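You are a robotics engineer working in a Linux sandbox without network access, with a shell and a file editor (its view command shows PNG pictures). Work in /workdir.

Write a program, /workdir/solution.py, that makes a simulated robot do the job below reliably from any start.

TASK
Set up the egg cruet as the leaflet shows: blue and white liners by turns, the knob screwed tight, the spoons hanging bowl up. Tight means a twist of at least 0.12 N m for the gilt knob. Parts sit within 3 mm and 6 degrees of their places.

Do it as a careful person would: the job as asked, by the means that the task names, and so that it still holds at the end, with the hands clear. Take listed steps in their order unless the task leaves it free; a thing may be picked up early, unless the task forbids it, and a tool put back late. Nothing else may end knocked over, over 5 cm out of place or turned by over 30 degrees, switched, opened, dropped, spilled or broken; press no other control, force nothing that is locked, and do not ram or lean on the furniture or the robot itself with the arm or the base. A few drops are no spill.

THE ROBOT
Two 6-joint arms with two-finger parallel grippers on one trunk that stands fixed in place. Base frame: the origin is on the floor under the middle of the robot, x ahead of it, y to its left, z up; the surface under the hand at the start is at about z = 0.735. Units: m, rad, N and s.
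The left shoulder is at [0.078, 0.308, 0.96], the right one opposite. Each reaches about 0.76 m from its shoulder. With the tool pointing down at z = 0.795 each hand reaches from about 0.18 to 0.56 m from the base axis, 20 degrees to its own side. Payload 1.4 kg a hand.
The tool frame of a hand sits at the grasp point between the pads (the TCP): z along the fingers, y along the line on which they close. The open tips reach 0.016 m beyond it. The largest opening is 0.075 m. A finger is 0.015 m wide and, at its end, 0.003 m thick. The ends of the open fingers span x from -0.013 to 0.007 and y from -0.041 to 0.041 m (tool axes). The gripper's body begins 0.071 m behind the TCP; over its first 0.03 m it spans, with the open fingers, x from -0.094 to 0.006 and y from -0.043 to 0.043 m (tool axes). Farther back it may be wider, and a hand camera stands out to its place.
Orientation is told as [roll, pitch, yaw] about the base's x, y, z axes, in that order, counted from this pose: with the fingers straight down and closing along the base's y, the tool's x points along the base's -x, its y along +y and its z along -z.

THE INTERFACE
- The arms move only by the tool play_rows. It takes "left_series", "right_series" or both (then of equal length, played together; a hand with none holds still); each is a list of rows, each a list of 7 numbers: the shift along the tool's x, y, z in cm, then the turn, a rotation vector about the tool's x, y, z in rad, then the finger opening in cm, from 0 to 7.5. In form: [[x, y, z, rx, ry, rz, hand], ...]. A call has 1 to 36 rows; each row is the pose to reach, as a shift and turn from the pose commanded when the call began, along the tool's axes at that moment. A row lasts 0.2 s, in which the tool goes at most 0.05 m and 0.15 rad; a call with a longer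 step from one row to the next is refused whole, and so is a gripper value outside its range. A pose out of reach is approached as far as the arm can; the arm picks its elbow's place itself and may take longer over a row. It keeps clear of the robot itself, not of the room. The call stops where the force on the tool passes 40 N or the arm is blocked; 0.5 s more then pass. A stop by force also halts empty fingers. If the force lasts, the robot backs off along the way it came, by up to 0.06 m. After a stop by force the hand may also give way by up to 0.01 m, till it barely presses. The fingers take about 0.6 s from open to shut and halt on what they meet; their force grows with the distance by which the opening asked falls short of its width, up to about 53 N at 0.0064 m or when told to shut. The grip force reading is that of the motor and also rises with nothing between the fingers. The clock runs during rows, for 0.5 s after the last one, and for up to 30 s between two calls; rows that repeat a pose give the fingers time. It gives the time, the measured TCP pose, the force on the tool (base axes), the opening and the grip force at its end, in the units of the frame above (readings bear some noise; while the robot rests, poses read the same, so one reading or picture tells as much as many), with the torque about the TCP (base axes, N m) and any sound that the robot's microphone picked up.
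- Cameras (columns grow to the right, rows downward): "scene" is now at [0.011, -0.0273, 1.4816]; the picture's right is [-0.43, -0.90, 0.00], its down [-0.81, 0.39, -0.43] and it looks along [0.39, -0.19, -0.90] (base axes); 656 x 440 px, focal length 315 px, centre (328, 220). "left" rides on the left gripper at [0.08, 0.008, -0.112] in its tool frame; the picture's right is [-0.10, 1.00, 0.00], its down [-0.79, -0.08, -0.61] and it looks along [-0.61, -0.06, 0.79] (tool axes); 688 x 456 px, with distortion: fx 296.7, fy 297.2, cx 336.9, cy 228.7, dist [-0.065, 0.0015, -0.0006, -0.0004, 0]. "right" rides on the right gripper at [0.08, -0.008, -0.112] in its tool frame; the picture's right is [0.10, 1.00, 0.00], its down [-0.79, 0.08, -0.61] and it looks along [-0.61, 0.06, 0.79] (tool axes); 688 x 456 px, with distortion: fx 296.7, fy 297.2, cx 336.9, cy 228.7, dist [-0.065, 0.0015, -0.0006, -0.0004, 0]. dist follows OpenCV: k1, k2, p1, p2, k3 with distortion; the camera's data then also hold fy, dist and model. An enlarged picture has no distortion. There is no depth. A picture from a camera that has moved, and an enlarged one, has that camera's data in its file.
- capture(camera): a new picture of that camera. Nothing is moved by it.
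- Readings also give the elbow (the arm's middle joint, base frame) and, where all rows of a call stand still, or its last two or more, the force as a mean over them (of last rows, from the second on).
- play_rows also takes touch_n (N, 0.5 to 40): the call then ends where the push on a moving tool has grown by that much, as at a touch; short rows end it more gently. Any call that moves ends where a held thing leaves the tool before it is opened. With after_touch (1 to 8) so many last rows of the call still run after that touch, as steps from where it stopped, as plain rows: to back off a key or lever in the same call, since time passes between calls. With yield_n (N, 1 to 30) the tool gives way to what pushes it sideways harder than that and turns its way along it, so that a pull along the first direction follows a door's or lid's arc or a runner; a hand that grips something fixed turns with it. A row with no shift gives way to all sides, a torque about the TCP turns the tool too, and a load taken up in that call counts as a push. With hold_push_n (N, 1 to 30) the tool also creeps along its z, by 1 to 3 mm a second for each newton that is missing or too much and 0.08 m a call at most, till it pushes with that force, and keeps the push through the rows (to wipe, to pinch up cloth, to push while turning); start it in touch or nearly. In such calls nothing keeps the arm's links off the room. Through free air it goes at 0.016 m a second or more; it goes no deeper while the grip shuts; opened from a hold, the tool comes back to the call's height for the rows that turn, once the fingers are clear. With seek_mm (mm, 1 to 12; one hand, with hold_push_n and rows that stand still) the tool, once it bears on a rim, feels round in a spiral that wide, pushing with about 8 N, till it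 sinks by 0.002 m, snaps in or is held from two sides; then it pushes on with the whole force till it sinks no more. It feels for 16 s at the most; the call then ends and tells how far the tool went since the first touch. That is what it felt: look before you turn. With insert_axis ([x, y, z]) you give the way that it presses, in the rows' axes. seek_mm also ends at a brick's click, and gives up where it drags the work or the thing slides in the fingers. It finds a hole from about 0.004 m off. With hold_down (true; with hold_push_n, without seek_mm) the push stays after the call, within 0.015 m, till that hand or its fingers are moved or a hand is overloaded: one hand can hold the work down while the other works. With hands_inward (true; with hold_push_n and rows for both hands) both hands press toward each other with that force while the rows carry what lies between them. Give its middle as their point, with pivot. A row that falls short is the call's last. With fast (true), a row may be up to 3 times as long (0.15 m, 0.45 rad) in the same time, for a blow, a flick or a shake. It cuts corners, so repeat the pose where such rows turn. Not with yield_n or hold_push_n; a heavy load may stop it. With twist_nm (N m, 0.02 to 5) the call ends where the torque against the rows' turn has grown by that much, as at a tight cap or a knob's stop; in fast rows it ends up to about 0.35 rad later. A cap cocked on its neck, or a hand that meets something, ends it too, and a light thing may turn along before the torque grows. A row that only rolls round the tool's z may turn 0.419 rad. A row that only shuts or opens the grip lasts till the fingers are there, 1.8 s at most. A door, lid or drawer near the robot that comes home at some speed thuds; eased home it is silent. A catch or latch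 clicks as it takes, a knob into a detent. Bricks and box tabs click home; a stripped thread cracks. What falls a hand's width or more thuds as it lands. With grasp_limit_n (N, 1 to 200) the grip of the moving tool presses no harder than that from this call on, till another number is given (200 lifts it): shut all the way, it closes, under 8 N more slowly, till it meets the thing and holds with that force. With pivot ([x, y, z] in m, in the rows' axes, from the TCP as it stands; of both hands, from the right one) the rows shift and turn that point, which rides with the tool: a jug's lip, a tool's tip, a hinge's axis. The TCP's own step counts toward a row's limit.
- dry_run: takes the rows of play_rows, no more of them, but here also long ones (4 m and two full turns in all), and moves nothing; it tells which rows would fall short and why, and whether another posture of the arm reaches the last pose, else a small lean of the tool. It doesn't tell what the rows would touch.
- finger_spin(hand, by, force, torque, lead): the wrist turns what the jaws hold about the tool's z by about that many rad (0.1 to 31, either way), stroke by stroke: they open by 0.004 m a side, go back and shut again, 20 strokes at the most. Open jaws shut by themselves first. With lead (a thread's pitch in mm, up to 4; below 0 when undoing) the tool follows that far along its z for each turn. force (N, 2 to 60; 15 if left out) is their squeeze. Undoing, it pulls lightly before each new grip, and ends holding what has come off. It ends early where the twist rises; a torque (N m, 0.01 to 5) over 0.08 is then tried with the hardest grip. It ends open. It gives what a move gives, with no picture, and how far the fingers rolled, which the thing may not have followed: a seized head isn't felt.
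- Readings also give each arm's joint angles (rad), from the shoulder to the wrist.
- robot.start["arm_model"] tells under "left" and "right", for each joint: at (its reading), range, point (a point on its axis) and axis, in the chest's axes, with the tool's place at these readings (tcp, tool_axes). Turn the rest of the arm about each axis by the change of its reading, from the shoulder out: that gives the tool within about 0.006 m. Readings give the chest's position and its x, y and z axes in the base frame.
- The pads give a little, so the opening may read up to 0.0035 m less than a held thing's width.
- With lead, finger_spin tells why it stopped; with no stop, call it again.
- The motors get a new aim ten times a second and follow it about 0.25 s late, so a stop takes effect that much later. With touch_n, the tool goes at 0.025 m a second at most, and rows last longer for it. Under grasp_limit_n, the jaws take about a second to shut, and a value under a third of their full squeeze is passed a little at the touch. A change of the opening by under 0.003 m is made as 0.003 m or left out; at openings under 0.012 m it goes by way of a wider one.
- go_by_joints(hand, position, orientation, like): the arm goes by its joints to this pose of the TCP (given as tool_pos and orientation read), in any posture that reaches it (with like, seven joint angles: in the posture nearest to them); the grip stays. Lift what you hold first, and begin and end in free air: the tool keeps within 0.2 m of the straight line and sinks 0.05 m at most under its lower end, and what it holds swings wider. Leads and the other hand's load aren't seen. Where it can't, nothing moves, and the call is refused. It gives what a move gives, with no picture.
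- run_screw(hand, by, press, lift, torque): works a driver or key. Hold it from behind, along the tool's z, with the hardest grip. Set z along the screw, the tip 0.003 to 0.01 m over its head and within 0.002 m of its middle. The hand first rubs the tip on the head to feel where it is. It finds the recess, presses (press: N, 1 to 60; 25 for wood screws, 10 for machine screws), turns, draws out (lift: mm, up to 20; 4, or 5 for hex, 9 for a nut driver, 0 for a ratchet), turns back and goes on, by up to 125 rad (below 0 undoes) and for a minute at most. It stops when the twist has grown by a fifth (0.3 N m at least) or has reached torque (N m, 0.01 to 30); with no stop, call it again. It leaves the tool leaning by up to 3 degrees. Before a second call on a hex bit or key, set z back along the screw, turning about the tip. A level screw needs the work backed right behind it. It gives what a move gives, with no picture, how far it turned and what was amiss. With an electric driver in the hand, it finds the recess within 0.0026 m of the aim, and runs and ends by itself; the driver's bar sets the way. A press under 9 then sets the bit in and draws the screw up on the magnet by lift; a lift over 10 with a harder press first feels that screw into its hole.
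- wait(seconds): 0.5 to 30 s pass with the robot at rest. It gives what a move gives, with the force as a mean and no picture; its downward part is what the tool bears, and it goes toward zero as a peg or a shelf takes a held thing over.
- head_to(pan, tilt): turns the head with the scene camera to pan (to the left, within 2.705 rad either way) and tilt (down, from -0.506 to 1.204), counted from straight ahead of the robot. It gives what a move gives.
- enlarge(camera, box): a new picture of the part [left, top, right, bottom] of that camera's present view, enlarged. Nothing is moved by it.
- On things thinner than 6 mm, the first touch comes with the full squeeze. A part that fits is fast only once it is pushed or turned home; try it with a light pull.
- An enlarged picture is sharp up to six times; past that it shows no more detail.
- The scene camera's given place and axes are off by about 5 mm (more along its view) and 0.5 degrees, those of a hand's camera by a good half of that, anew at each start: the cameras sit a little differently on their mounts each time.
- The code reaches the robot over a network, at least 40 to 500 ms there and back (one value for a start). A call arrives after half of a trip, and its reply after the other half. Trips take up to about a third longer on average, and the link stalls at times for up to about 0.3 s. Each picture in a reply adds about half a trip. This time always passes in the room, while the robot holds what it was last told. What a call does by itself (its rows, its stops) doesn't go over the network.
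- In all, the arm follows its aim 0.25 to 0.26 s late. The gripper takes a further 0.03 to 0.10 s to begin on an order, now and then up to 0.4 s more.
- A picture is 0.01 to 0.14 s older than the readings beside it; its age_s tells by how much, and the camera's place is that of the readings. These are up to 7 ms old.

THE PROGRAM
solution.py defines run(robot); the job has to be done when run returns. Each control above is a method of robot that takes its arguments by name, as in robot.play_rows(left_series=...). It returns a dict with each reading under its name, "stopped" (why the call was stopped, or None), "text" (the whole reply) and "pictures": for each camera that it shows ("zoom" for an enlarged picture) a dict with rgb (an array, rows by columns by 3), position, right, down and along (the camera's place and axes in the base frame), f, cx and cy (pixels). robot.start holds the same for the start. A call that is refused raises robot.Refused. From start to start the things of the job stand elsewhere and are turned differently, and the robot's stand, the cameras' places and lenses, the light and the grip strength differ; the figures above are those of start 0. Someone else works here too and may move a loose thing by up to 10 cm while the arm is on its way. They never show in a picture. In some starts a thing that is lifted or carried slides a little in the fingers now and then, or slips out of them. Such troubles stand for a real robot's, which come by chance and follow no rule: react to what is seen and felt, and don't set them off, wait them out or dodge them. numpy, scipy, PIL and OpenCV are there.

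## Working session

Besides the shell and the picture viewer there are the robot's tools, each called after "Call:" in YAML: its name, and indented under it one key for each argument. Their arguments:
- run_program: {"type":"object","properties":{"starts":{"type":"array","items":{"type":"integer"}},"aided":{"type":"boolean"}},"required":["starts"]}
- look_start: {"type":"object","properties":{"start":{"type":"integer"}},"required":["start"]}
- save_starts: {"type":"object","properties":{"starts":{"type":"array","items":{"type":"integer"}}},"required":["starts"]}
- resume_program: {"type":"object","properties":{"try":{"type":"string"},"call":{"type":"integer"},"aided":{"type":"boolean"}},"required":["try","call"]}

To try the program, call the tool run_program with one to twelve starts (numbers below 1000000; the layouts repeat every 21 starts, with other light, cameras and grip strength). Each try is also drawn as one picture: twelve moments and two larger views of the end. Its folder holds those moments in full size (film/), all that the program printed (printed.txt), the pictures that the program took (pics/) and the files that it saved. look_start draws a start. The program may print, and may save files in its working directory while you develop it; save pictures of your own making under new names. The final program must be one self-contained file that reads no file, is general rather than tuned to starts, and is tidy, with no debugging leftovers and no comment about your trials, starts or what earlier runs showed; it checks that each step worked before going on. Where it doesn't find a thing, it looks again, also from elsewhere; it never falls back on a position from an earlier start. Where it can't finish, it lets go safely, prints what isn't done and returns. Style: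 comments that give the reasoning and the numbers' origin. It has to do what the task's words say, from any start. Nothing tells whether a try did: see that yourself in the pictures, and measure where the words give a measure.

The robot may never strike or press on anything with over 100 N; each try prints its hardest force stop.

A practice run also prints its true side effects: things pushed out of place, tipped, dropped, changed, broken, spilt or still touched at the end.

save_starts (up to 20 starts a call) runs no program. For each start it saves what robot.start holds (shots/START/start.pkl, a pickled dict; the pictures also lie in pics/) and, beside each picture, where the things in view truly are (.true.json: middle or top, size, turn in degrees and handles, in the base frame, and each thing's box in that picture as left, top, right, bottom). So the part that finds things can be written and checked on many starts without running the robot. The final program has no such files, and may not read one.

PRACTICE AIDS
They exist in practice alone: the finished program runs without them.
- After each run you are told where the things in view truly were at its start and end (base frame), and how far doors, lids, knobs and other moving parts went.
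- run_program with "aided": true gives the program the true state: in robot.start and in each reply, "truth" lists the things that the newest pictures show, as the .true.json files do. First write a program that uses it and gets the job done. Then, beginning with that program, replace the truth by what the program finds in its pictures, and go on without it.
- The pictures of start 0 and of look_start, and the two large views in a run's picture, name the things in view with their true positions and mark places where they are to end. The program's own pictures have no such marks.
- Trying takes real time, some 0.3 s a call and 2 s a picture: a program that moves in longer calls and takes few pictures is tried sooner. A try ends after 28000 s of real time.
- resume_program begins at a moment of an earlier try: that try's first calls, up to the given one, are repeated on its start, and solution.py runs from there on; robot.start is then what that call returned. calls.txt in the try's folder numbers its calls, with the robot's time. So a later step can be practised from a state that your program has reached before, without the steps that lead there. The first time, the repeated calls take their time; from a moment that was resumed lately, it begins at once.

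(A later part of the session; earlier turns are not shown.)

```bash
cd /workdir && cat src/a_core.py src/b_shapes.py
```

```text
from collections import Counter, namedtuple
from functools import cache, cached_property
from itertools import product

import cv2
import numpy as np
from scipy.optimize import least_squares, linear_sum_assignment
from scipy.spatial import ConvexHull, cKDTree
from scipy.spatial.transform import Rotation

MM = 1e-3
DEG = np.pi / 180
UP = np.array([0.0, 0.0, 1.0])
FINGERS_DOWN = np.diag([-1.0, 1.0, -1.0])  # the tool's axes at orientation [0, 0, 0]


class Trouble(Exception):
    """A step did not work out; the text says what was seen or felt."""


# ---------------------------------------------------------------- poses (4 x 4 matrices)

def pose(position=(0, 0, 0), rotation=np.eye(3)):
    T = np.eye(4)
    T[:3, :3], T[:3, 3] = rotation, position
    return T


def turn(rotvec):
    return Rotation.from_rotvec(np.array(rotvec, float)).as_matrix()


def rotvec(R):
    return Rotation.from_matrix(np.array(R)).as_rotvec()


def inv(T):
    return np.linalg.inv(T)


def carry(T, points):
    """The points of a frame, told in the frame that T is told in."""
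    return np.asarray(points) @ T[:3, :3].T + T[:3, 3]


def shifted(T, shift):
    return pose(T[:3, 3] + shift, T[:3, :3])


def nudged(T, change):
    """T after a shift change[:3] and a turn change[3:] about its own origin, in outer axes."""
    return pose(T[:3, 3] + change[:3], turn(change[3:]) @ T[:3, :3])


def difference(A, B):
    """The change by which nudged(B, change) is A."""
    return np.r_[A[:3, 3] - B[:3, 3], rotvec(A[:3, :3] @ B[:3, :3].T)]


def tilt_of(T):
    return float(np.arccos(np.clip(T[2, 2], -1, 1)))


def yaw_of(T):
    return float(np.arctan2(T[1, 0], T[0, 0]))


def wrap(angle, period=2 * np.pi):
    return (angle + period / 2) % period - period / 2


def leaning(yaw, pitch):
    """Tool axes that close level, face along yaw and point that way by pitch."""
    return turn(yaw * UP) @ turn([0, -pitch, 0]) @ FINGERS_DOWN


def polar(radius, angle, z=0.0):
    return np.stack(np.broadcast_arrays(radius * np.cos(angle), radius * np.sin(angle), z), -1)


def flat(vector):
    return np.linalg.norm(np.asarray(vector)[..., :2], axis=-1)


def spun(angles):
    """Poses turned about z by each of the angles."""
    T = np.tile(np.eye(4), (np.size(angles), 1, 1))
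    T[:, :3, :3] = turn(np.outer(angles, UP))
    return T


def angle_about(axis, u, v):
    """The turn about the axis that brings u into line with v."""
    return np.arctan2(np.cross(u, v) @ axis, np.sum(u * v, -1) - (u @ axis) * (v @ axis))


# ---------------------------------------------------------------- the arm's kinematics

class Chain:
    """One arm as robot.start["arm_model"] gives it; works on many postures at once. The joints are
    a swivel, three parallel hinges, a side hinge and a roll whose axis meets that of the last."""

    JOINTS = [0, 1, 3, 4, 5, 6]  # the third of the seven listed joints does not move

    def __init__(self, start, side, offsets=0.0, footing=np.eye(4)):
        model = start["arm_model"][side]
        chest = footing @ pose(start["chest position"], np.array(start["chest axes"]).T)
        self.zero = np.array(model["at"])[self.JOINTS] - offsets
        self.low, self.high = np.array(model["range"])[self.JOINTS].T
        self.points = carry(chest, np.array(model["point"])[self.JOINTS])
        axes = np.array(model["axis"])[self.JOINTS] @ chest[:3, :3].T
        self.axes = axes / np.linalg.norm(axes, axis=1, keepdims=True)
        self.tool = chest @ pose(model["tcp"], turn(rotvec(np.array(model["tool_axes"]).T)))

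    def forward(self, q):
        q = np.atleast_2d(q)
        T = np.tile(np.eye(4), (len(q), 1, 1))
        for axis, point, angle in zip(self.axes, self.points, (q - self.zero).T):
            joint = np.tile(np.eye(4), (len(q), 1, 1))
            joint[:, :3, :3] = turn(angle[:, None] * axis)
            joint[:, :3, 3] = point - joint[:, :3, :3] @ point
            T = T @ joint
        return T @ self.tool

    def inverse(self, goals):
        """The elbow-up posture for each goal, or the nearest one that the joints allow, and the
        reserve (m) to the end of reach or of a joint's range (below 0: the goal is missed)."""
        swivel, hinge, _, _, side, roll = self.axes
        base, shoulder, elbow, wrist, on_side, on_roll = self.points
        centre = on_roll + roll * ((on_side - on_roll) @ roll)
        motion = np.reshape(goals, (-1, 4, 4)) @ inv(self.tool)
        moved = motion[:, :3, :3] @ centre + motion[:, :3, 3]
        q0 = angle_about(swivel, np.cross(hinge, UP), moved - base)
        back = turn(-q0[:, None] * swivel)
        R, moved = back @ motion[:, :3, :3], (back @ (moved - base)[..., None])[..., 0] + base
        # Only the side hinge can take the roll axis out of the plane of the three hinges.
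        way = np.sign(np.cross(side, roll) @ hinge)
        q4 = way * (np.arcsin(np.clip(R @ roll @ hinge, -1, 1)) - np.arcsin(roll @ hinge))
        bent = turn(q4[:, None] * side)
        pitch = angle_about(hinge, bent @ roll, R @ roll)
        q5 = angle_about(roll, hinge @ R, hinge @ bent)
        span = moved - turn(pitch[:, None] * hinge) @ (centre - wrist) - shoulder
        upper, lower = (np.linalg.norm(np.cross(v, hinge)) for v in (elbow - shoulder, wrist - elbow))
        distance = np.linalg.norm(np.cross(span, hinge), axis=1)
        longest = upper + lower - 4 * MM  # the joints get too quick where the arm is straight
        cosine = (np.minimum(distance, longest) ** 2 - upper ** 2 - lower ** 2) / (2 * upper * lower)
        bend = np.arccos(np.clip(cosine, -1, 1)) - angle_about(hinge, elbow - shoulder, wrist - elbow)
        q1 = angle_about(hinge, elbow - shoulder + turn(bend[:, None] * hinge) @ (wrist - elbow), span)
        q = self.zero + np.c_[q0, q1, bend, pitch - q1 - bend, q4, q5]
        q = wrap(q - (self.low + self.high) / 2) + (self.low + self.high) / 2
        to_stop = np.minimum(q - self.low, self.high - q).min(1) - 0.02
        reserve = np.minimum(longest - distance, 0.15 * to_stop)  # 0.15 m: about the hand's length
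        return np.clip(q, self.low + 0.02, self.high - 0.02), reserve


# ---------------------------------------------------------------- solids that shapes are made of

PLAIN, GILT, DARK = range(3)  # an edge is any change of colour, the end of gilt or the end of black


def along(a, b, spacing):
    """The middles of equal stretches from a to b, none longer than spacing."""
    count = int(np.ceil(np.linalg.norm(b - a) / spacing))
    return a + (np.arange(count)[:, None] + 0.5) / count * (b - a)


class Lathe:
    """A turned solid. Its section is listed as (r, z) in mm, from the axis round the outside and
    back. Pictures show the circles of the corners `rims`, the sides of the faces `flanks`, and the
    corners `contours` where they are on the silhouette. Gilt solids show their whole silhouette."""

    CELL = 0.2 * MM

    def __init__(self, section, rims=(), flanks=(), contours=None, tint=PLAIN):
        self.section, self.tint = np.array(section, float) * MM, tint
        run = np.diff(self.section, axis=0)
        self.normals = run[:, ::-1] * [1, -1] / np.linalg.norm(run, axis=1, keepdims=True)
        self.rims, self.flanks = rims, range(len(run)) if tint == GILT else flanks
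        self.contours = contours or range(1, len(run) if tint == GILT else 0)
        self.low, self.high = self.section[:, 1].min(), self.section[:, 1].max()
        self.radius = self.section[:, 0].max()
        cells = np.round((self.section - [0, self.low]) / self.CELL).astype(np.int32)
        self.filled = cv2.fillPoly(np.zeros(cells.max(0)[::-1] + 2, np.uint8), [cells], 1)

    def surface(self, spacing):
        rings = np.vstack([along(a, b, spacing) for a, b in zip(self.section, self.section[1:])]
                          + [self.section])
        return np.vstack([polar(r, np.linspace(0, 2 * np.pi, int(7 * r / spacing) + 2), z)
                          for r, z in rings])

    def edges(self, eye, spacing):
        """Points on the edges seen from eye, the edges' directions and the outward normals."""
        bearing, found = np.arctan2(eye[1], eye[0]), [np.zeros((0, 9))]
        for i in (*self.rims, *self.contours):
            (r, z), faces = self.section[i], self.normals[[i - 1, i % len(self.normals)]]
            count = int(np.clip(2 * np.pi * r / spacing, 16, 160))
            angle = bearing + np.arange(count) * 2 * np.pi / count
            if i in self.contours:  # on the silhouette one face is turned to the eye, one away
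                front = [np.sum(polar(a, angle, b) * (eye - polar(r, angle, z)), 1) > 0
                         for a, b in faces]
                angle = angle[front[0] != front[1]]
            out = faces.sum(0) / np.linalg.norm(faces.sum(0))
            found.append(np.c_[polar(r, angle, z), polar(1, angle + np.pi / 2),
                               polar(out[0], angle, out[1])])
        for i in self.flanks:
            a, b = self.normals[i]
            r, z = along(*self.section[i:i + 2], spacing).T
            cosine = (a * r + b * (z - eye[2])) / (a * flat(eye) + 1e-12)  # where sight grazes
            r, z, cosine = (v[np.abs(cosine) < 0.97] for v in (r, z, cosine))
            for angle in (bearing + np.arccos(cosine), bearing - np.arccos(cosine)):
                found.append(np.c_[polar(r, angle, z), polar(-b, angle, a), polar(a, angle, b)])
        return np.split(np.vstack(found), 3, axis=1)

    def hides(self, points, eye):
        ray = eye - points
        with np.errstate(all="ignore"):  # the stretch of each ray inside the bounding cylinder
            ends = (np.array([[self.low], [self.high]]) - points[:, 2]) / ray[:, 2]
            middle = -np.sum(points[:, :2] * ray[:, :2], 1) / flat(ray) ** 2
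            half = np.sqrt(middle ** 2 + (self.radius ** 2 - flat(points) ** 2) / flat(ray) ** 2)
            first = np.maximum(np.maximum(ends.min(0), middle - half), 0)
            last = np.minimum(np.minimum(ends.max(0), middle + half), 1)
        hidden = first < last
        steps = np.linspace(first[hidden], last[hidden], 40, axis=1)[..., None]
        inside = points[hidden, None] + steps * ray[hidden, None]
        hidden[hidden] = self.filled[np.round((inside[..., 2] - self.low) / self.CELL).astype(int),
                                     np.round(flat(inside) / self.CELL).astype(int)].any(1)
        return hidden


class Block:
    """A convex solid round the given corners (mm). Pictures show the `lines`: (from, to, outward)."""

    def __init__(self, corners, lines=(), tint=PLAIN):
        self.corners, self.tint = np.array(corners, float) * MM, tint
        self.hull = ConvexHull(self.corners)
        self.lines = np.reshape(lines, (-1, 3, 3)) * [[MM], [MM], [1]]

    def surface(self, spacing):
        points = [self.corners]
        for a, b, c in self.corners[self.hull.simplices]:
            count = int(max(map(np.linalg.norm, (b - a, c - a, c - b))) / spacing) + 1
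            i, j = np.tril_indices(count + 1)
            points.append(a + (np.outer(i, b - a) + np.outer(j, c - b)) / count)
        return np.vstack(points)

    def edges(self, eye, spacing):
        found = [np.r_[point, b - a, out] for a, b, out in self.lines
                 for point in along(a, b, spacing)]
        return np.split(np.reshape(found, (-1, 9)), 3, axis=1)

    def hides(self, points, eye):
        normals, offsets = self.hull.equations[:, :3], self.hull.equations[:, 3]
        rise = (eye - points) @ normals.T + 1e-12
        crossing = -(points @ normals.T + offsets) / rise
        first = np.where(rise < 0, crossing, 0).max(1, initial=0)
        return first < np.where(rise > 0, crossing, 1).min(1, initial=1)


def box(xs, ys, zs):
    return [(x, y, z) for x in xs for y in ys for z in zs]


class Shape:
    """Solids, each with the (possibly stretching) transform that puts it in the shape's frame."""

    def __init__(self, name, pieces):
        self.name = name
        self.pieces = [p if isinstance(p, tuple) else (p, np.eye(4)) for p in pieces]

    @cached_property
    def cloud(self):
        return self.surface(1.5 * MM)

    @cached_property
    def middle(self):
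        return self.cloud.mean(0)

    def surface(self, spacing):
        points = np.vstack([carry(T, solid.surface(spacing)) for solid, T in self.pieces])
        return points[np.unique(np.round(points / (0.7 * spacing)), axis=0, return_index=True)[1]]

    def at(self, T):
        return [(solid, T @ place) for solid, place in self.pieces]


# ---------------------------------------------------------------- the things of the job
# All sizes are in mm, measured on pictures from several sides and rounded. Each thing's frame has
# its origin in the middle of its foot and z up its axis; the stand's origin is on top of its plate.

MAT, TABLE = -16 * MM, -24 * MM  # their heights, from the top of the plate
PEG_PLACES = [pose(polar(78 * MM, (30 + 60 * k) * DEG)) for k in range(6)]
HOLE_PLACES = [pose(polar(40 * MM, k * 60 * DEG), turn(k * 60 * DEG * UP)) for k in range(6)]

PLATE = Lathe([(0, -16), (110.5, -16), (110.5, -8), (104, 1.2), (101, 0), (0, 0)], rims=[3])
POST = Lathe([(0, 0), (20, 0), (19, 3), (7, 13), (10, 35), (7, 72), (13, 82), (13, 84), (7, 84),
              (7, 90), (3, 90), (3, 100), (0, 100)])
PEG = Lathe([(0, 2), (3.5, 2), (3.5, 10.5), (2.5, 12), (0, 12)], contours=[2, 3], tint=GILT)
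STAND = Shape("stand", [PLATE, POST] + [(PEG, place) for place in PEG_PLACES])

CUP = Shape("cup", [Lathe(
    [(0, 0), (18.2, 0), (18.2, 1.6), (10.5, 6), (7.5, 12), (7.5, 16.5), (13, 19), (18, 23),
     (21.6, 28), (21.6, 40.5), (22.6, 41.5), (22.6, 42.8), (19.4, 42.8), (19, 28), (0, 24)],
    rims=[2, 11, 12], flanks=[8])])
LINER = Lathe([(0, 0), (17.2, 1.3), (17.9, 20.6), (20, 24.8), (20.6, 34.8), (18.2, 34.8), (16, 4),
               (0, 3)], rims=[1, 4, 5], flanks=[1, 2, 3])
BLUE_LINER, WHITE_LINER = Shape("blue liner", [LINER]), Shape("white liner", [LINER])

DISC = Lathe([(0, 0), (50, 0.9), (49.8, 5), (14, 5), (14, 18.8), (8.4, 18.8), (8.4, 6), (0, 6)],
             rims=[1, 2, 4, 5])
HOLE = Lathe([(0, 4), (3.4, 4), (3.4, 5), (0, 5)], rims=[2])
RING = Shape("ring", [DISC] + [(HOLE, place) for place in HOLE_PLACES])

KNOB = Shape("knob", [Lathe([(0, 0), (7.6, 0), (7.6, 13.8), (11.9, 17.3), (13.5, 20.9), (13.5, 32.7),
                             (11.3, 36.6), (6.2, 39.7), (0, 41.2)], tint=GILT)])

# The middle of the stem is left out of the outline: it tells nothing of where the tip is.
HANDLE = Lathe([(0, 0), (1.2, 0.9), (2.4, 3.6), (2.4, 7.6), (2, 12), (2, 22), (2, 55), (2, 73), (6, 73),
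                (6, 75), (2.3, 78.2), (2.3, 81), (0, 81)],
               rims=[9], flanks=[0, 1, 2, 3, 4, 6, 8], contours=[1, 2, 8])
BOWL = Lathe([(0, 0), (3.9, 0.5), (7.2, 1.6), (9.4, 2.8), (11, 3.9), (11, 4.5), (0, 4.5)], tint=GILT)
SPOON = Shape("spoon", [HANDLE, (BOWL, pose(np.array([2.2, 0, 95.3]) * MM,  # a dish drawn out long
                                            [[0, 0, -1], [0, 1, 0], [1.43, 0, 0]]))])


def border(corners):
    """The sides of a flat face as lines of a Block."""
    corners = np.array(corners, float)
    return [(a, b, a + b - 2 * corners.mean(0)) for a, b in zip(corners, np.roll(corners, 1, 0))]


SLOT_PLACES = [pose([0, (k - 2.5) * 50 * MM, 0]) for k in range(6)]
RACK = Shape("rack", [Block(
    box((-14, 14), (-139, 139), (0, 46)),
    border([(-14, -139, 46), (-14, 139, 46), (14, 139, 46), (14, -139, 46)])
    + [((-14, -139, 0), (-14, 139, 0), (-1, 0, 0))])]
    + [(HOLE, shifted(place, 41 * MM * UP)) for place in SLOT_PLACES])
FULL_RACK = Shape("rack", RACK.pieces + [piece for slot in SLOT_PLACES for piece in SPOON.at(slot)])
LEAFLET = Shape("leaflet", [(Block(
    box((0, 3), (-214, 214), (0, 303)),
    border([(0, -214, 0), (0, 214, 0), (0, 214, 303), (0, -214, 303)])),
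    pose(rotation=turn([0, 40 * DEG, 0])))])

# The leaflet's steps, in its order. A seat is a pose on the stand and the depth over which the part
# slides onto it. The knob's seat is where its thread starts.
Seat = namedtuple("Seat", "shape place entry")
STEPS = [
    [Seat(CUP, place, 12 * MM) for place in PEG_PLACES],
    [Seat((BLUE_LINER, WHITE_LINER)[k % 2], shifted(place, 24 * MM * UP), 19 * MM)
     for k, place in enumerate(PEG_PLACES)],
    [Seat(RING, pose(84 * MM * UP), 16 * MM)],
    [Seat(KNOB, pose(98 * MM * UP), 5 * MM)],
    [Seat(SPOON, shifted(place, 16 * MM * UP), 73 * MM) for place in HOLE_PLACES],
]
SEATS = sum(STEPS, [])
KIT = Counter(seat.shape for seat in SEATS)


# ---------------------------------------------------------------- the hand, in its tool frame

def finger(way):
    """One finger (way: 1 or -1 along y) with the jaws shut; its lines are the outline that the
    hand's camera sees round the tip."""
    corners = [(x, way * y, z) for z, back, thick in ((16, -5, 3), (0, -17, 5), (-12, -26, 7))
               for x in (back, 7) for y in (0, thick)]
    lines = [((3.6, 0, 14.9), (-5.5, 0, 14.4), (0, -1, 0)), ((-5.5, 0, 14.4), (-24.7, 0, -10), (0, -1, 0)),
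             ((5, 0.3, 16.7), (5, 2.3, 16.7), (0, 0, 1)), ((7, 2.4, 13), (7, 6.2, -8), (0, 1, 0))]
    root = [(x, way * y, z) for z, back, thick in ((-12, -26, 7), (-58, -82, 30))
            for x in (back, 6) for y in (0, thick)]
    return Block(corners), Block(root), Block(box((0, 1), (0, 1), (-90, -91)), np.array(lines) * [1, way, 1], DARK)


FINGERS = {way: finger(way) for way in (1, -1)}
PALM = [Block(box((-94, 6), (-52, 52), (-100, -60))),
        (Lathe([(0, -260), (42, -260), (42, -190), (31, -170), (31, -100), (0, -100)]),
         pose([-44 * MM, 0, 0])),  # the gripper's motor and the wrist, round the roll axis
        Block(box((-15, 70), (-18, 18), (-138, -112))),  # the camera's bracket
        Block(box((62, 114), (-30, 30), (-146, -100)))]  # the camera, on either hand


@cache
def hand_shape(millimetres):
    """The hand with its jaws open by so many mm."""
    return Shape("hand", PALM + [(block, pose([0, way * millimetres * MM / 2, 0]))
                                 for way in FINGERS for block in FINGERS[way][:2]])


def finger_lines(opening):
    return Shape("fingers", [(FINGERS[way][2], pose([0, way * opening / 2, 0])) for way in FINGERS])


# The robot's own deck and the foot of an arm, in the base frame.
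DECK = Shape("deck", [Block(box((-100, 165), (-420, 420), (850, 860)))]
             + [(Lathe([(0, 860), (48, 860), (48, 1000), (0, 1000)]), pose([0.06, y, 0])) for y in (0.3, -0.3)])
```

```bash
cd /workdir && cat src/c_vision.py
```

```text
# ---------------------------------------------------------------- finding shapes in pictures

def camera_of(picture):
    axes = np.c_[picture["right"], picture["down"], picture["along"]]
    return pose(picture["position"], turn(rotvec(axes)))


class View:
    """A picture without distortion and the pose of its camera (x right, y down, z along)."""

    BINS = 16  # directions of an edge that the coarse search tells apart

    def __init__(self, picture, camera):
        self.camera, self.f = camera, picture["f"]
        self.centre = np.array([picture["cx"], picture["cy"]]) - 0.5
        self.size = np.array(picture["rgb"].shape[1::-1])
        rgb = cv2.GaussianBlur(picture["rgb"].astype(np.float32), (0, 0), 0.8)
        r, g, b = cv2.split(rgb)
        gilt = (np.minimum(r, g) - b - 0.3 * np.abs(r - g)) / (r + g + b + 45)  # wood is redder
        self.layers = np.dstack([rgb, gilt])
        self.maps = {}

    def pixels(self, points):
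        seen = carry(inv(self.camera), points)
        return self.centre + self.f * seen[..., :2] / np.maximum(seen[..., 2:], 0.01)

    def pixels_per_metre(self, point):
        return self.f / max(carry(inv(self.camera), point)[2], 0.01)

    def on_level(self, pixels, z):
        """Where the pixels' rays meet the level z."""
        slopes = (np.atleast_2d(pixels) - self.centre) / self.f
        rays = np.c_[slopes, np.ones(len(slopes))] @ self.camera[:3, :3].T
        return self.camera[:3, 3] + rays * (z - self.camera[2, 3]) / rays[:, 2:]

    def colours(self, pixels):
        return cv2.remap(self.layers, np.float32(pixels), None, cv2.INTER_LINEAR,
                         borderMode=cv2.BORDER_REPLICATE)

    @staticmethod
    def strength(change, brightness, tint):
        """How clear an edge is, from the layers' change over two pixels outward. The factors
        make a faint but sure edge of either kind come out near 0.1."""
        if tint == GILT:
            return -2.5 * change[..., 3]
        size = np.sqrt(np.einsum("...i,...i", change[..., :3], change[..., :3]) / 3)
        if tint == DARK:
            size = size * (change[..., :3].max(-1) > 0)
        return size / (brightness + 20)

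    def edge_map(self, tint, slack):
        """For each direction and pixel: is there such an edge within `slack` pixels? Speckle and
        glitter have edges everywhere, so half of the neighbourhood's mean is taken off."""
        if (tint, slack) not in self.maps:
            dx, dy = (cv2.Sobel(self.layers, -1, *order, scale=0.25) for order in ((1, 0), (0, 1)))
            brightness = cv2.blur(self.layers[..., 1], (9, 9))
            count = self.BINS // 2 if tint == PLAIN else self.BINS
            raw = [self.strength(np.float32(np.cos(a)) * dx + np.float32(np.sin(a)) * dy,
                                 brightness, tint)
                   for a in np.arange(count) * 2 * np.pi / self.BINS]
            maps = []
            for k, across in enumerate(raw):
                clear = np.maximum(across - np.abs(raw[(k + self.BINS // 4) % count]), 0)
                clear = cv2.dilate(clear / (clear + 0.1), np.ones((2 * slack + 1,) * 2))
                maps.append(clear - 0.5 * cv2.blur(clear, (8 * slack + 9,) * 2))
            self.maps[tint, slack] = np.array(maps)
        return self.maps[tint, slack]

    def nearest_edges(self, pixels, normals, tints, reach):
        """Searches `reach` pixels either way along each normal. Gives the distance to the best
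        edge there, near ones being preferred, and its strength."""
        step = max(0.5, reach / 16)
        offsets = np.arange(-np.ceil(reach / step) - 1, np.ceil(reach / step) + 2) * step
        line, wide = pixels[:, None] + offsets[:, None] * normals[:, None], max(1, step)
        outer, inner = (self.colours(line + s * wide * normals[:, None]) for s in (1, -1))
        brightness = outer[..., :3].mean((1, 2))[:, None]
        edge = np.zeros(line.shape[:2])
        for tint in np.unique(tints):
            rows = tints == tint
            edge[rows] = self.strength((outer - inner)[rows], brightness[rows], tint)
        before, here, after = edge[:, :-2], edge[:, 1:-1], edge[:, 2:]
        peaks = np.where((here > before) & (here >= after), np.maximum(here, 0), 0)
        best = np.argmax(peaks / (peaks + 0.2) * np.exp(-0.7 * (offsets[1:-1] / reach) ** 2), 1)
        before, here, after, peaks = (v[np.arange(len(best)), best]
                                      for v in (before, here, after, peaks))
        between = 0.5 * (before - after) / np.minimum(before - 2 * here + after, -1e-9)
        return offsets[1:-1][best] + step * np.clip(between, -0.5, 0.5), peaks

    def outline(self, shape, T, others=(), spacing=2.0 * MM):
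        """The shape's edge points that are in sight (in its own frame), their outward normals in
        the picture, and their tints. `others` are (solid, pose) pairs that may hide them."""
        eye, found = self.camera[:3, 3], []
        for solid, place in shape.at(T):
            points, runs, outs = solid.edges(carry(inv(place), eye), spacing)
            outs = outs @ inv(place)[:3, :3]
            found.append(np.c_[carry(place, points), runs @ place[:3, :3].T,
                               outs / np.linalg.norm(outs, axis=1, keepdims=True),
                               np.full(len(points), solid.tint)])
        found = np.vstack(found)
        pixels = self.pixels(found[:, :3])
        found = found[np.all((pixels > 3) & (pixels < self.size - 4), axis=1)]
        for solid, place in shape.at(T) + list(others):
            back = inv(place)  # rays start a little off the surface, or it would hide itself
            found = found[~solid.hides(carry(back, found[:, :3] + 0.7 * MM * found[:, 6:9]),
                                       carry(back, eye))]
        points, runs, outs, tints = np.split(found, [3, 6, 9], axis=1)
        pixels = self.pixels(points)
        normals = (self.pixels(points + 1e-4 * runs) - pixels)[:, ::-1] * [1, -1]
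        normals /= np.linalg.norm(normals, axis=1, keepdims=True) + 1e-12
        normals[np.sum(normals * (self.pixels(points + 1e-4 * outs) - pixels), 1) < 0] *= -1
        return carry(inv(T), points), normals, tints[:, 0].astype(int)

    def scan(self, shape, T, shifts, stride, others=()):
        """A coarse score for the shape at T moved by each of the shifts, which lie stride apart."""
        points, normals, tints = self.outline(shape, T, others, spacing=4 * MM)
        if len(points) < 8:
            return np.zeros(len(shifts))
        chosen = np.unique(np.linspace(0, len(points) - 1, 120).astype(int))
        points, normals, tints = points[chosen], normals[chosen], tints[chosen]
        seen = (np.float32(carry(inv(self.camera) @ T, points)).T[:, None]
                + np.float32(shifts @ self.camera[:3, :3]).T[..., None])
        column, row = (np.clip(seen[i] / seen[2] * np.float32(self.f) + np.float32(self.centre[i])
                               + 0.5, 0, self.size[i] - 1).astype(np.int32) for i in (0, 1))
        bins = np.round(np.arctan2(*normals.T[::-1]) * self.BINS / (2 * np.pi)).astype(int)
        slack = 2 ** int(np.log2(max(0.6 * stride * self.pixels_per_metre(T[:3, 3]), 1)))
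        total = 0
        for tint in np.unique(tints):
            maps, own = self.edge_map(tint, slack), tints == tint
            total = total + maps[bins[own] % len(maps), row[:, own], column[:, own]].sum(1)
        return total / len(points)


Match = namedtuple("Match", "pose score doubt")  # score: 0 to 1; doubt: the pose's covariance


def doubt(shift, tilt, axes=np.eye(3), lever=np.zeros(3)):
    """The covariance of a pose from its spreads along and about the given axes. The turns are
    about a point from which `lever` leads to the pose's origin."""
    spread = np.kron(np.eye(2), axes) * np.r_[np.broadcast_to(shift, 3), np.broadcast_to(tilt, 3)]
    spread[:3] += np.cross(spread[3:].T, lever).T
    return spread @ spread.T


def fit(sights, shape, T, reach, expected, spread):
    """Moves the shape from T till its edges lie on those in the pictures. `sights` are pairs of a
    view and the solids that may hide the shape in it. The search starts `reach` (m) wide and
    narrows; what the pictures leave open is settled by the expected pose and its covariance."""
    prior, rounds = inv(spread), max(0, int(np.ceil(np.log(reach / (0.4 * MM)) / np.log(1.5))))
    for round_, reach in enumerate(reach / 1.5 ** np.minimum(np.arange(rounds + 2), rounds)):
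        if round_ % 3 == 0:
            outlines = [view.outline(shape, T, others) for view, others in sights]
        slopes, gaps, weights, widths, scores = [], [], [], [], []
        for (view, _), (points, normals, tints) in zip(sights, outlines):
            if len(points) < 8:
                continue
            points = carry(T, points)
            pixels, seen = view.pixels(points), carry(inv(view.camera), points)
            width = max(1.5, reach * view.f / seen[:, 2].mean())
            gap, strength = view.nearest_edges(pixels, normals, tints, width)
            push = np.c_[normals, -np.sum(normals * seen[:, :2], 1) / seen[:, 2]]
            push = (push * view.f / seen[:, 2:]) @ view.camera[:3, :3].T
            slopes.append(np.c_[push, np.cross(points - T[:3, 3], push)])
            gaps.append(gap)
            weights.append(strength ** 2 / (strength ** 2 + 0.06 ** 2))
            widths.append(np.full(len(gap), 0.4 * width))
            scores.append(weights[-1] * (np.abs(gap) < 0.7 * width))
        if not slopes:
            return Match(T, 0.0, spread)
        slope, gap, weight, width = map(np.concatenate, (slopes, gaps, weights, widths))
        change, off = np.zeros(6), difference(expected, T)
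        for _ in range(3):  # neighbouring points err alike, so each counts as a quarter only
            trust = 0.25 * weight / (width ** 2 + (gap - slope @ change) ** 2)
            normal = slope.T @ (slope * trust[:, None]) + prior
            change = np.linalg.solve(normal, slope.T @ (trust * gap) + prior @ off)
        T = nudged(T, change)
    scores = np.concatenate(scores)  # a handful of points may match anything
    return Match(T, float(scores.sum() / max(len(scores), 30)), inv(normal))


def peaks_of(places, scores, count, apart):
    """The indices of the best scores whose places are at least `apart` from each other."""
    chosen, scores = [], np.array(scores, float)
    while len(chosen) < count and scores.max() > 0:
        chosen.append(int(np.argmax(scores)))
        scores[np.linalg.norm(places - places[chosen[-1]], axis=1) < apart] = 0
    return chosen


def lattice(stride, *half_widths):
    axes = [np.arange(-int(half / stride), int(half / stride) + 1) * stride for half in half_widths]
    return np.stack(np.meshgrid(*axes), -1).reshape(-1, len(axes))


def locate(view, shape, guesses, window, spread, others=(), tries=3):
    """The best match of the shape near any of the guessed poses; window holds the half widths of
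    the search along x, y and z."""
    stride = max(1.5 * MM, max(window) / 20)
    shifts = lattice(stride, *window)
    scores = np.array([view.scan(shape, T, shifts, stride, others) for T in guesses])
    best = Match(guesses[0], 0.0, spread)
    starts = [(row[k], shifted(T, shifts[k])) for T, row in zip(guesses, scores)
              for k in peaks_of(shifts, row, tries, 2.5 * stride)]
    for _, T in sorted(starts, key=lambda start: -start[0])[:tries]:
        best = max(best, fit([(view, others)], shape, T, 1.5 * stride, T, spread),
                   key=lambda match: match.score)
    return best


def locate_part(view, shape, guesses, window, spread, others=(), tries=3):
    """As locate, but the ring's small holes get a search of their own once its disc is found."""
    match = locate(view, shape, guesses, window, spread, others, tries)
    if shape is RING:
        turns = match.pose @ spun(np.arange(-30, 30, 3) * DEG)
        match = max(match, locate(view, shape, turns, [3 * MM] * 3, spread, others, tries),
                    key=lambda option: option.score)
    return match


def mosaic(pictures):
    """Joins enlargements of one view. Their borders fade into each other and so make no edges."""
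    f = min(p["f"] for p in pictures)
    corners = np.array([(np.array([[0, 0], p["rgb"].shape[1::-1]]) - [p["cx"], p["cy"]]) * f / p["f"]
                        for p in pictures])
    centre = -corners[:, 0].min(0)
    size = tuple(np.ceil(corners[:, 1].max(0) + centre).astype(int))
    total = 0
    for p, (corner, _) in zip(pictures, corners):
        rows, columns = (np.minimum(np.arange(n), np.arange(n)[::-1]) + 1e-2 for n in p["rgb"].shape[:2])
        weight = np.float32(np.outer(rows, columns))[..., None]
        scale = f / p["f"]
        place = np.c_[scale * np.eye(2), corner + centre + 0.5 * scale - 0.5]
        total = total + cv2.warpAffine(np.dstack([p["rgb"] * weight, weight]), place, size)
    return dict(pictures[0], rgb=total[..., :3] / (total[..., 3:] + 1e-9), f=f,
                cx=centre[0], cy=centre[1])
```

```bash
cd /workdir && cat src/d_survey.py
```

```text
# ---------------------------------------------------------------- what stands where

class Thing:
    """host: the stand or the rack, if the thing is on it and moves with it; seat: its seat there."""

    def __init__(self, shape, T, host=None, seat=None):
        self.shape, self.pose, self.host, self.seat = shape, T, host, seat
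        self.score = 0.0  # how well it matched in the first survey that it was checked in

    @property
    def middle(self):
        return carry(self.pose, self.shape.middle)


def solids(things, *without):
    return [piece for thing in things if thing not in without
            for piece in thing.shape.at(thing.pose)]


def resting(shape, tilt, heading):
    """The shape on the level z = 0 with its middle over the origin, its top tipped to heading."""
    R = turn(heading * UP) @ turn([0, tilt, 0])
    cloud = shape.cloud @ R.T
    return pose(-np.r_[cloud[:, :2].mean(0), cloud[:, 2].min()], R)


@cache
def ways_to_rest(shape, fallen):
    """Poses to search for: upright or leaning (one side of the foot on the 8 mm step of the mat),
    or else fallen over."""
    headings = np.arange(16) * np.pi / 8
    if shape is RING:
        return [resting(shape, np.pi * fallen, yaw) for yaw in np.arange(6) * 10 * DEG]
    if shape is SPOON:
        return [resting(shape, np.pi / 2, a) for a in np.arange(48) * np.pi / 24 if fallen]
    lying = [resting(shape, np.pi / 2, a) for a in headings]
    if shape is KNOB:  # it hardly stands by itself
        return [] if fallen else [resting(shape, 0, 0)] + lying
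    if fallen:
        return lying + [resting(shape, np.pi, 0)]
    return [resting(shape, 0, 0)] + [resting(shape, 16 * DEG, a) for a in headings[::4]]


def has_colour(view, shape, T):
    """Edges alone cannot tell the two kinds of liner apart, nor a thing from a stray pattern."""
    r, g, b, gilt = view.colours(view.pixels(carry(T, shape.cloud[::7]))[None])[0].T
    blue = np.median((b - (r + g) / 2) / (r + g + b + 45))
    if shape in (KNOB, SPOON):
        return np.percentile(gilt, 80) > 0.1
    return blue > 0.13 if shape is BLUE_LINER else blue < 0.1


def likely_places(view, shape, fallen, count, middle, half, others):
    """Up to `count` places within `half` of `middle` where the shape may be, best first. The area is
    cut into fields, since a thing shows other edges when it is seen from another side."""
    stride, half = 4 * MM, np.divide(half, [2, 4])
    shifts = lattice(stride, *(half + stride), 0)
    places, scores = [], []
    for field, T in product(half * list(product((-1, 1), (-3, -1, 1, 3))), ways_to_rest(shape, fallen)):
        T = shifted(T, middle + np.r_[field, 0])
        row = view.scan(shape, T, shifts, stride)
        for k in peaks_of(shifts, row, 6, 0.02):
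            if has_colour(view, shape, shifted(T, shifts[k])):
                places.append(carry(T, shape.middle) + shifts[k])
                scores.append(row[k])
    if not places:
        return []
    places, scores = np.array(places), np.array(scores)
    for solid, T in others:  # what a known thing covers in the picture is explained by that thing
        scores[solid.hides(carry(inv(T), places), carry(inv(T), view.camera[:3, 3]))] *= 0.5
    return [np.r_[places[k][:2], middle[2]] for k in peaks_of(places, scores, count, 0.02)]


def sits_on(seat, T):
    """Is a part at T (in the stand's frame) on this seat? A part that has caught on something is
    6 mm or more too high, or leans by 8 degrees or more; the limits lie between that and the
    pictures' own error. The knob sinks below its seat as it is screwed in."""
    off = T[:3, 3] + (0.073 * (T[:3, 2] - UP) if seat.shape is SPOON else 0) - seat.place[:3, 3]
    lowest = -0.012 if seat.shape is KNOB else -3.5 * MM
    slack = 5 * MM if seat.shape is SPOON else 3.5 * MM  # the holes turn with the ring's play
    return flat(off) < slack and lowest < off[2] < 3.5 * MM and tilt_of(T) < 7 * DEG


TABLE_HALF = np.array([0.3, 0.5])  # the kit's spread round the stand, and 10 cm for what is moved
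ON_TABLE = doubt([0.01, 0.01, 0.004], 0.15)  # 4 mm: it stands on the mat or beside it
SURE = 0.5  # the least score of a true match where the place is unknown
LIKELY = 0.35  # and where the thing is expected


class Scene:
    """What the head's camera sees while both arms are out of its way. The world's frame is the
    base frame, set right by the few mm and tenths of a degree that make the stand level."""

    def __init__(self, robot):
        self.robot, self.correction = robot, np.eye(4)
        self.things = [Thing(DECK, np.eye(4))]
        self.stand = self.rack = self.lens = None
        self.middle = np.array([0.42, 0, 0.735 - TABLE + MAT])  # of the mat, once the stand is found

    def face(self, pan):
        self.robot.head_to(pan=pan, tilt=1.05)  # from the deck's edge to beyond the arms' reach
        self.lens = self.robot.capture(camera="scene")["pictures"]["scene"]
        return self.view(self.lens)

    def view(self, picture):
        return View(picture, camera_of(picture) @ self.correction)

    def enlarged(self, points):
        seen = carry(inv(camera_of(self.lens) @ self.correction), points)
        return enlargement(self.robot, "scene", self.lens, seen[:, :2] / seen[:, 2:])

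    def close_view(self, points):
        return self.view(self.enlarged(points))

    def table_view(self):
        corners = self.middle + np.array(box((-0.25, 0.35), (-0.2, 0.2), (0,)))
        return self.view(mosaic([self.enlarged(corners + [0, y, 0]) for y in (-0.31, 0, 0.31)]))

    def find_fixtures(self):
        """The stand, the leaflet and the rack with its spoons."""
        for pan in (0.0, 0.35, -0.35):
            view = self.face(pan)
            guesses = pose(self.middle - MAT * UP) @ spun(np.arange(-30, 30, 6) * DEG)
            loose = doubt(0.02, [0.02, 0.02, 0.1])
            rough = locate(view, STAND, guesses, (0.2, 0.36, 0), loose, tries=5).pose
            stand = locate(self.close_view(around(rough, 0.12)), STAND,
                           rough @ spun(np.arange(-30, 30, 4) * DEG), (0.012, 0.012, 0), loose)
            if stand.score > 0.7:
                break
        else:
            raise Trouble("the stand is nowhere to be seen")
        level = pose(stand.pose[:3, 3], turn(wrap(yaw_of(stand.pose), 60 * DEG) * UP))
        askew = pose(stand.pose[:3, 3], turn(yaw_of(stand.pose) * UP)) @ inv(stand.pose)
        self.correction = inv(view.camera) @ askew @ view.camera
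        self.stand, self.middle = Thing(STAND, level), level[:3, 3] + MAT * UP
        leaflet = locate(self.view(self.lens), LEAFLET,
                         pose(level[:3, 3] + [0.35, 0, TABLE]) @ spun(np.arange(-24, 25, 3) * DEG),
                         (0.12, 0.3, 0), doubt([0.02, 0.02, 0.003], [0.01, 0.05, 0.1]))
        self.things += [self.stand] + [Thing(LEAFLET, leaflet.pose)] * (leaflet.score > SURE)
        rack = locate(self.table_view(), FULL_RACK,
                      pose(self.middle + [0.08, 0, 0]) @ spun(np.arange(-15, 16, 2.5) * DEG),
                      (0.16, 0.36, 0), doubt([0.02, 0.02, 0.001], [0.003, 0.003, 0.1]), tries=5)
        if rack.score < SURE:
            raise Trouble("the rack with the spoons is nowhere to be seen")
        self.rack = Thing(RACK, rack.pose)
        self.things += [self.rack] + [Thing(SPOON, rack.pose @ slot, self.rack) for slot in SLOT_PLACES]

    # ------------------------------------------------------------ the state of the job

    def loose(self, *shapes):
        return [thing for thing in self.things if thing.shape in shapes and not thing.seat]

    def seated(self, shape):
        return [thing for thing in self.things if thing.shape is shape and thing.seat]

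    def open_seats(self, seats):
        return [seat for seat in seats if not any(thing.seat is seat for thing in self.things)]

    def missing(self):
        return KIT - Counter(thing.shape for thing in self.things)

    def whole(self, host):
        """The host and what is on it as one shape, and the solids of all else."""
        own = [thing for thing in self.things if host in (thing, thing.host)]
        pieces = [(solid, inv(host.pose) @ T) for solid, T in solids(own)]
        return Shape(host.shape.name, pieces), solids(self.things, *own)

    def enter(self, shape, T, stand):
        """Notes a part that is seen at T while the stand is seen at `stand`."""
        thing = Thing(shape, self.stand.pose @ inv(stand) @ T)
        for seat in self.open_seats(SEATS):
            if seat.shape is shape and sits_on(seat, inv(stand) @ T):
                thing.host, thing.seat = self.stand, seat
                if shape in (CUP, BLUE_LINER, WHITE_LINER):  # the seat is surer than the sight
                    thing.pose = self.stand.pose @ seat.place
        self.things.append(thing)
        return thing

    # ------------------------------------------------------------ looking over the table

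    def survey(self):
        """Checks that each thing is still where it was, and searches for the parts that aren't."""
        table, cruet = self.table_view(), self.close_view(around(self.stand.pose, 0.12))
        self.track(self.rack, table, table)
        if self.track(self.stand, cruet, table):
            cruet = self.close_view(around(self.stand.pose, 0.12))
        for thing in self.loose(*KIT):
            score = fit([(table, solids(self.things, thing))], thing.shape, thing.pose, 1.0 * MM,
                        thing.pose, doubt(1.5 * MM, 0.03)).score
            if score < max(0.7 * thing.score, 0.3):
                self.things.remove(thing)
            thing.score = thing.score or score
        for fallen in (False, True):
            self.search(table, self.close_view, self.middle + [0.05, 0, -3 * MM], TABLE_HALF, fallen)
            if not fallen:
                self.search_seats(cruet)

    def track(self, host, view, table):
        """Follows the stand or the rack if it has been pushed. Tells whether it went far."""
        shape, others = self.whole(host)
        level = doubt([0.01, 0.01, 0.3 * MM], [0.002, 0.002, 0.1])
        match = locate(view, shape, host.pose @ spun(np.arange(-9, 10, 3) * DEG), (0.006, 0.006, 0),
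                       level, others)
        if match.score < SURE:
            match = max(match, locate(table, shape, host.pose @ spun(np.arange(-27, 28, 3) * DEG),
                                      (0.12, 0.12, 0), level, tries=5), key=lambda m: m.score)
        if match.score < LIKELY:
            return False
        way = flat(match.pose[:3, 3] - host.pose[:3, 3])
        if way > 1.5 * MM or abs(yaw_of(inv(host.pose) @ match.pose)) > 1.5 * DEG:
            motion = match.pose @ inv(host.pose)
            for thing in self.things:
                if host in (thing, thing.host):
                    thing.pose = motion @ thing.pose
        return way > 0.02

    def search(self, view, closer, middle, half, fallen):
        """Takes a closer look at each likely place; keeps the best matches that don't overlap."""
        found, close_views, others = [], [], solids(self.things)
        for shape, count in self.missing().items():
            for place in likely_places(view, shape, fallen, count + 3, middle, half, others):
                guesses = [shifted(T, place) for T in ways_to_rest(shape, fallen)]
                rough = locate(view, shape, guesses, (0.008, 0.008, 0), ON_TABLE, others)
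                if rough.score < LIKELY or not self.is_free(Thing(shape, rough.pose)):
                    continue
                near = [v for at, v in close_views if flat(at - place) < 0.02]
                if not near:
                    near = [closer(around(pose(place), 0.06))]
                    close_views.append((place, near[0]))
                match = locate_part(near[0], shape, guesses, (0.008, 0.008, 0), ON_TABLE, others, 4)
                if match.score > SURE and has_colour(near[0], shape, match.pose):
                    found.append((match.score, Thing(shape, match.pose)))
        for _, thing in sorted(found, key=lambda pair: -pair[0]):
            if thing.shape in self.missing() and self.is_free(thing):
                self.things.append(thing)

    def search_seats(self, view):
        """A part that is missed may be on a seat after all, or be caught askew on one."""

    def is_free(self, thing):
        """Two things can't be in one place: is the middle of this one clear of the others?"""
        return not any(np.linalg.norm(carry(other.pose, other.shape.cloud[::9]) - thing.middle,
                                      axis=1).min() < 0.016 for other in self.things)

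    def free_spots(self, count):
        """Places on the mat (0.28 x 0.72 m round the stand) that are far from all things."""
        spots = self.middle + lattice(0.02, 0.101, 0.321, 0)
        taken = np.vstack([carry(thing.pose, thing.shape.cloud[::9]) for thing in self.things])
        room = cKDTree(taken[:, :2]).query(spots[:, :2])[0]
        return spots[peaks_of(spots, np.minimum(room, 0.08) - 0.02 * flat(spots - self.middle),
                              count, 0.09)]


def around(T, radius):
    """Points that frame a picture of what stands at T."""
    return T[:3, 3] + polar(radius, np.arange(12) * 30 * DEG, 0.02)
```

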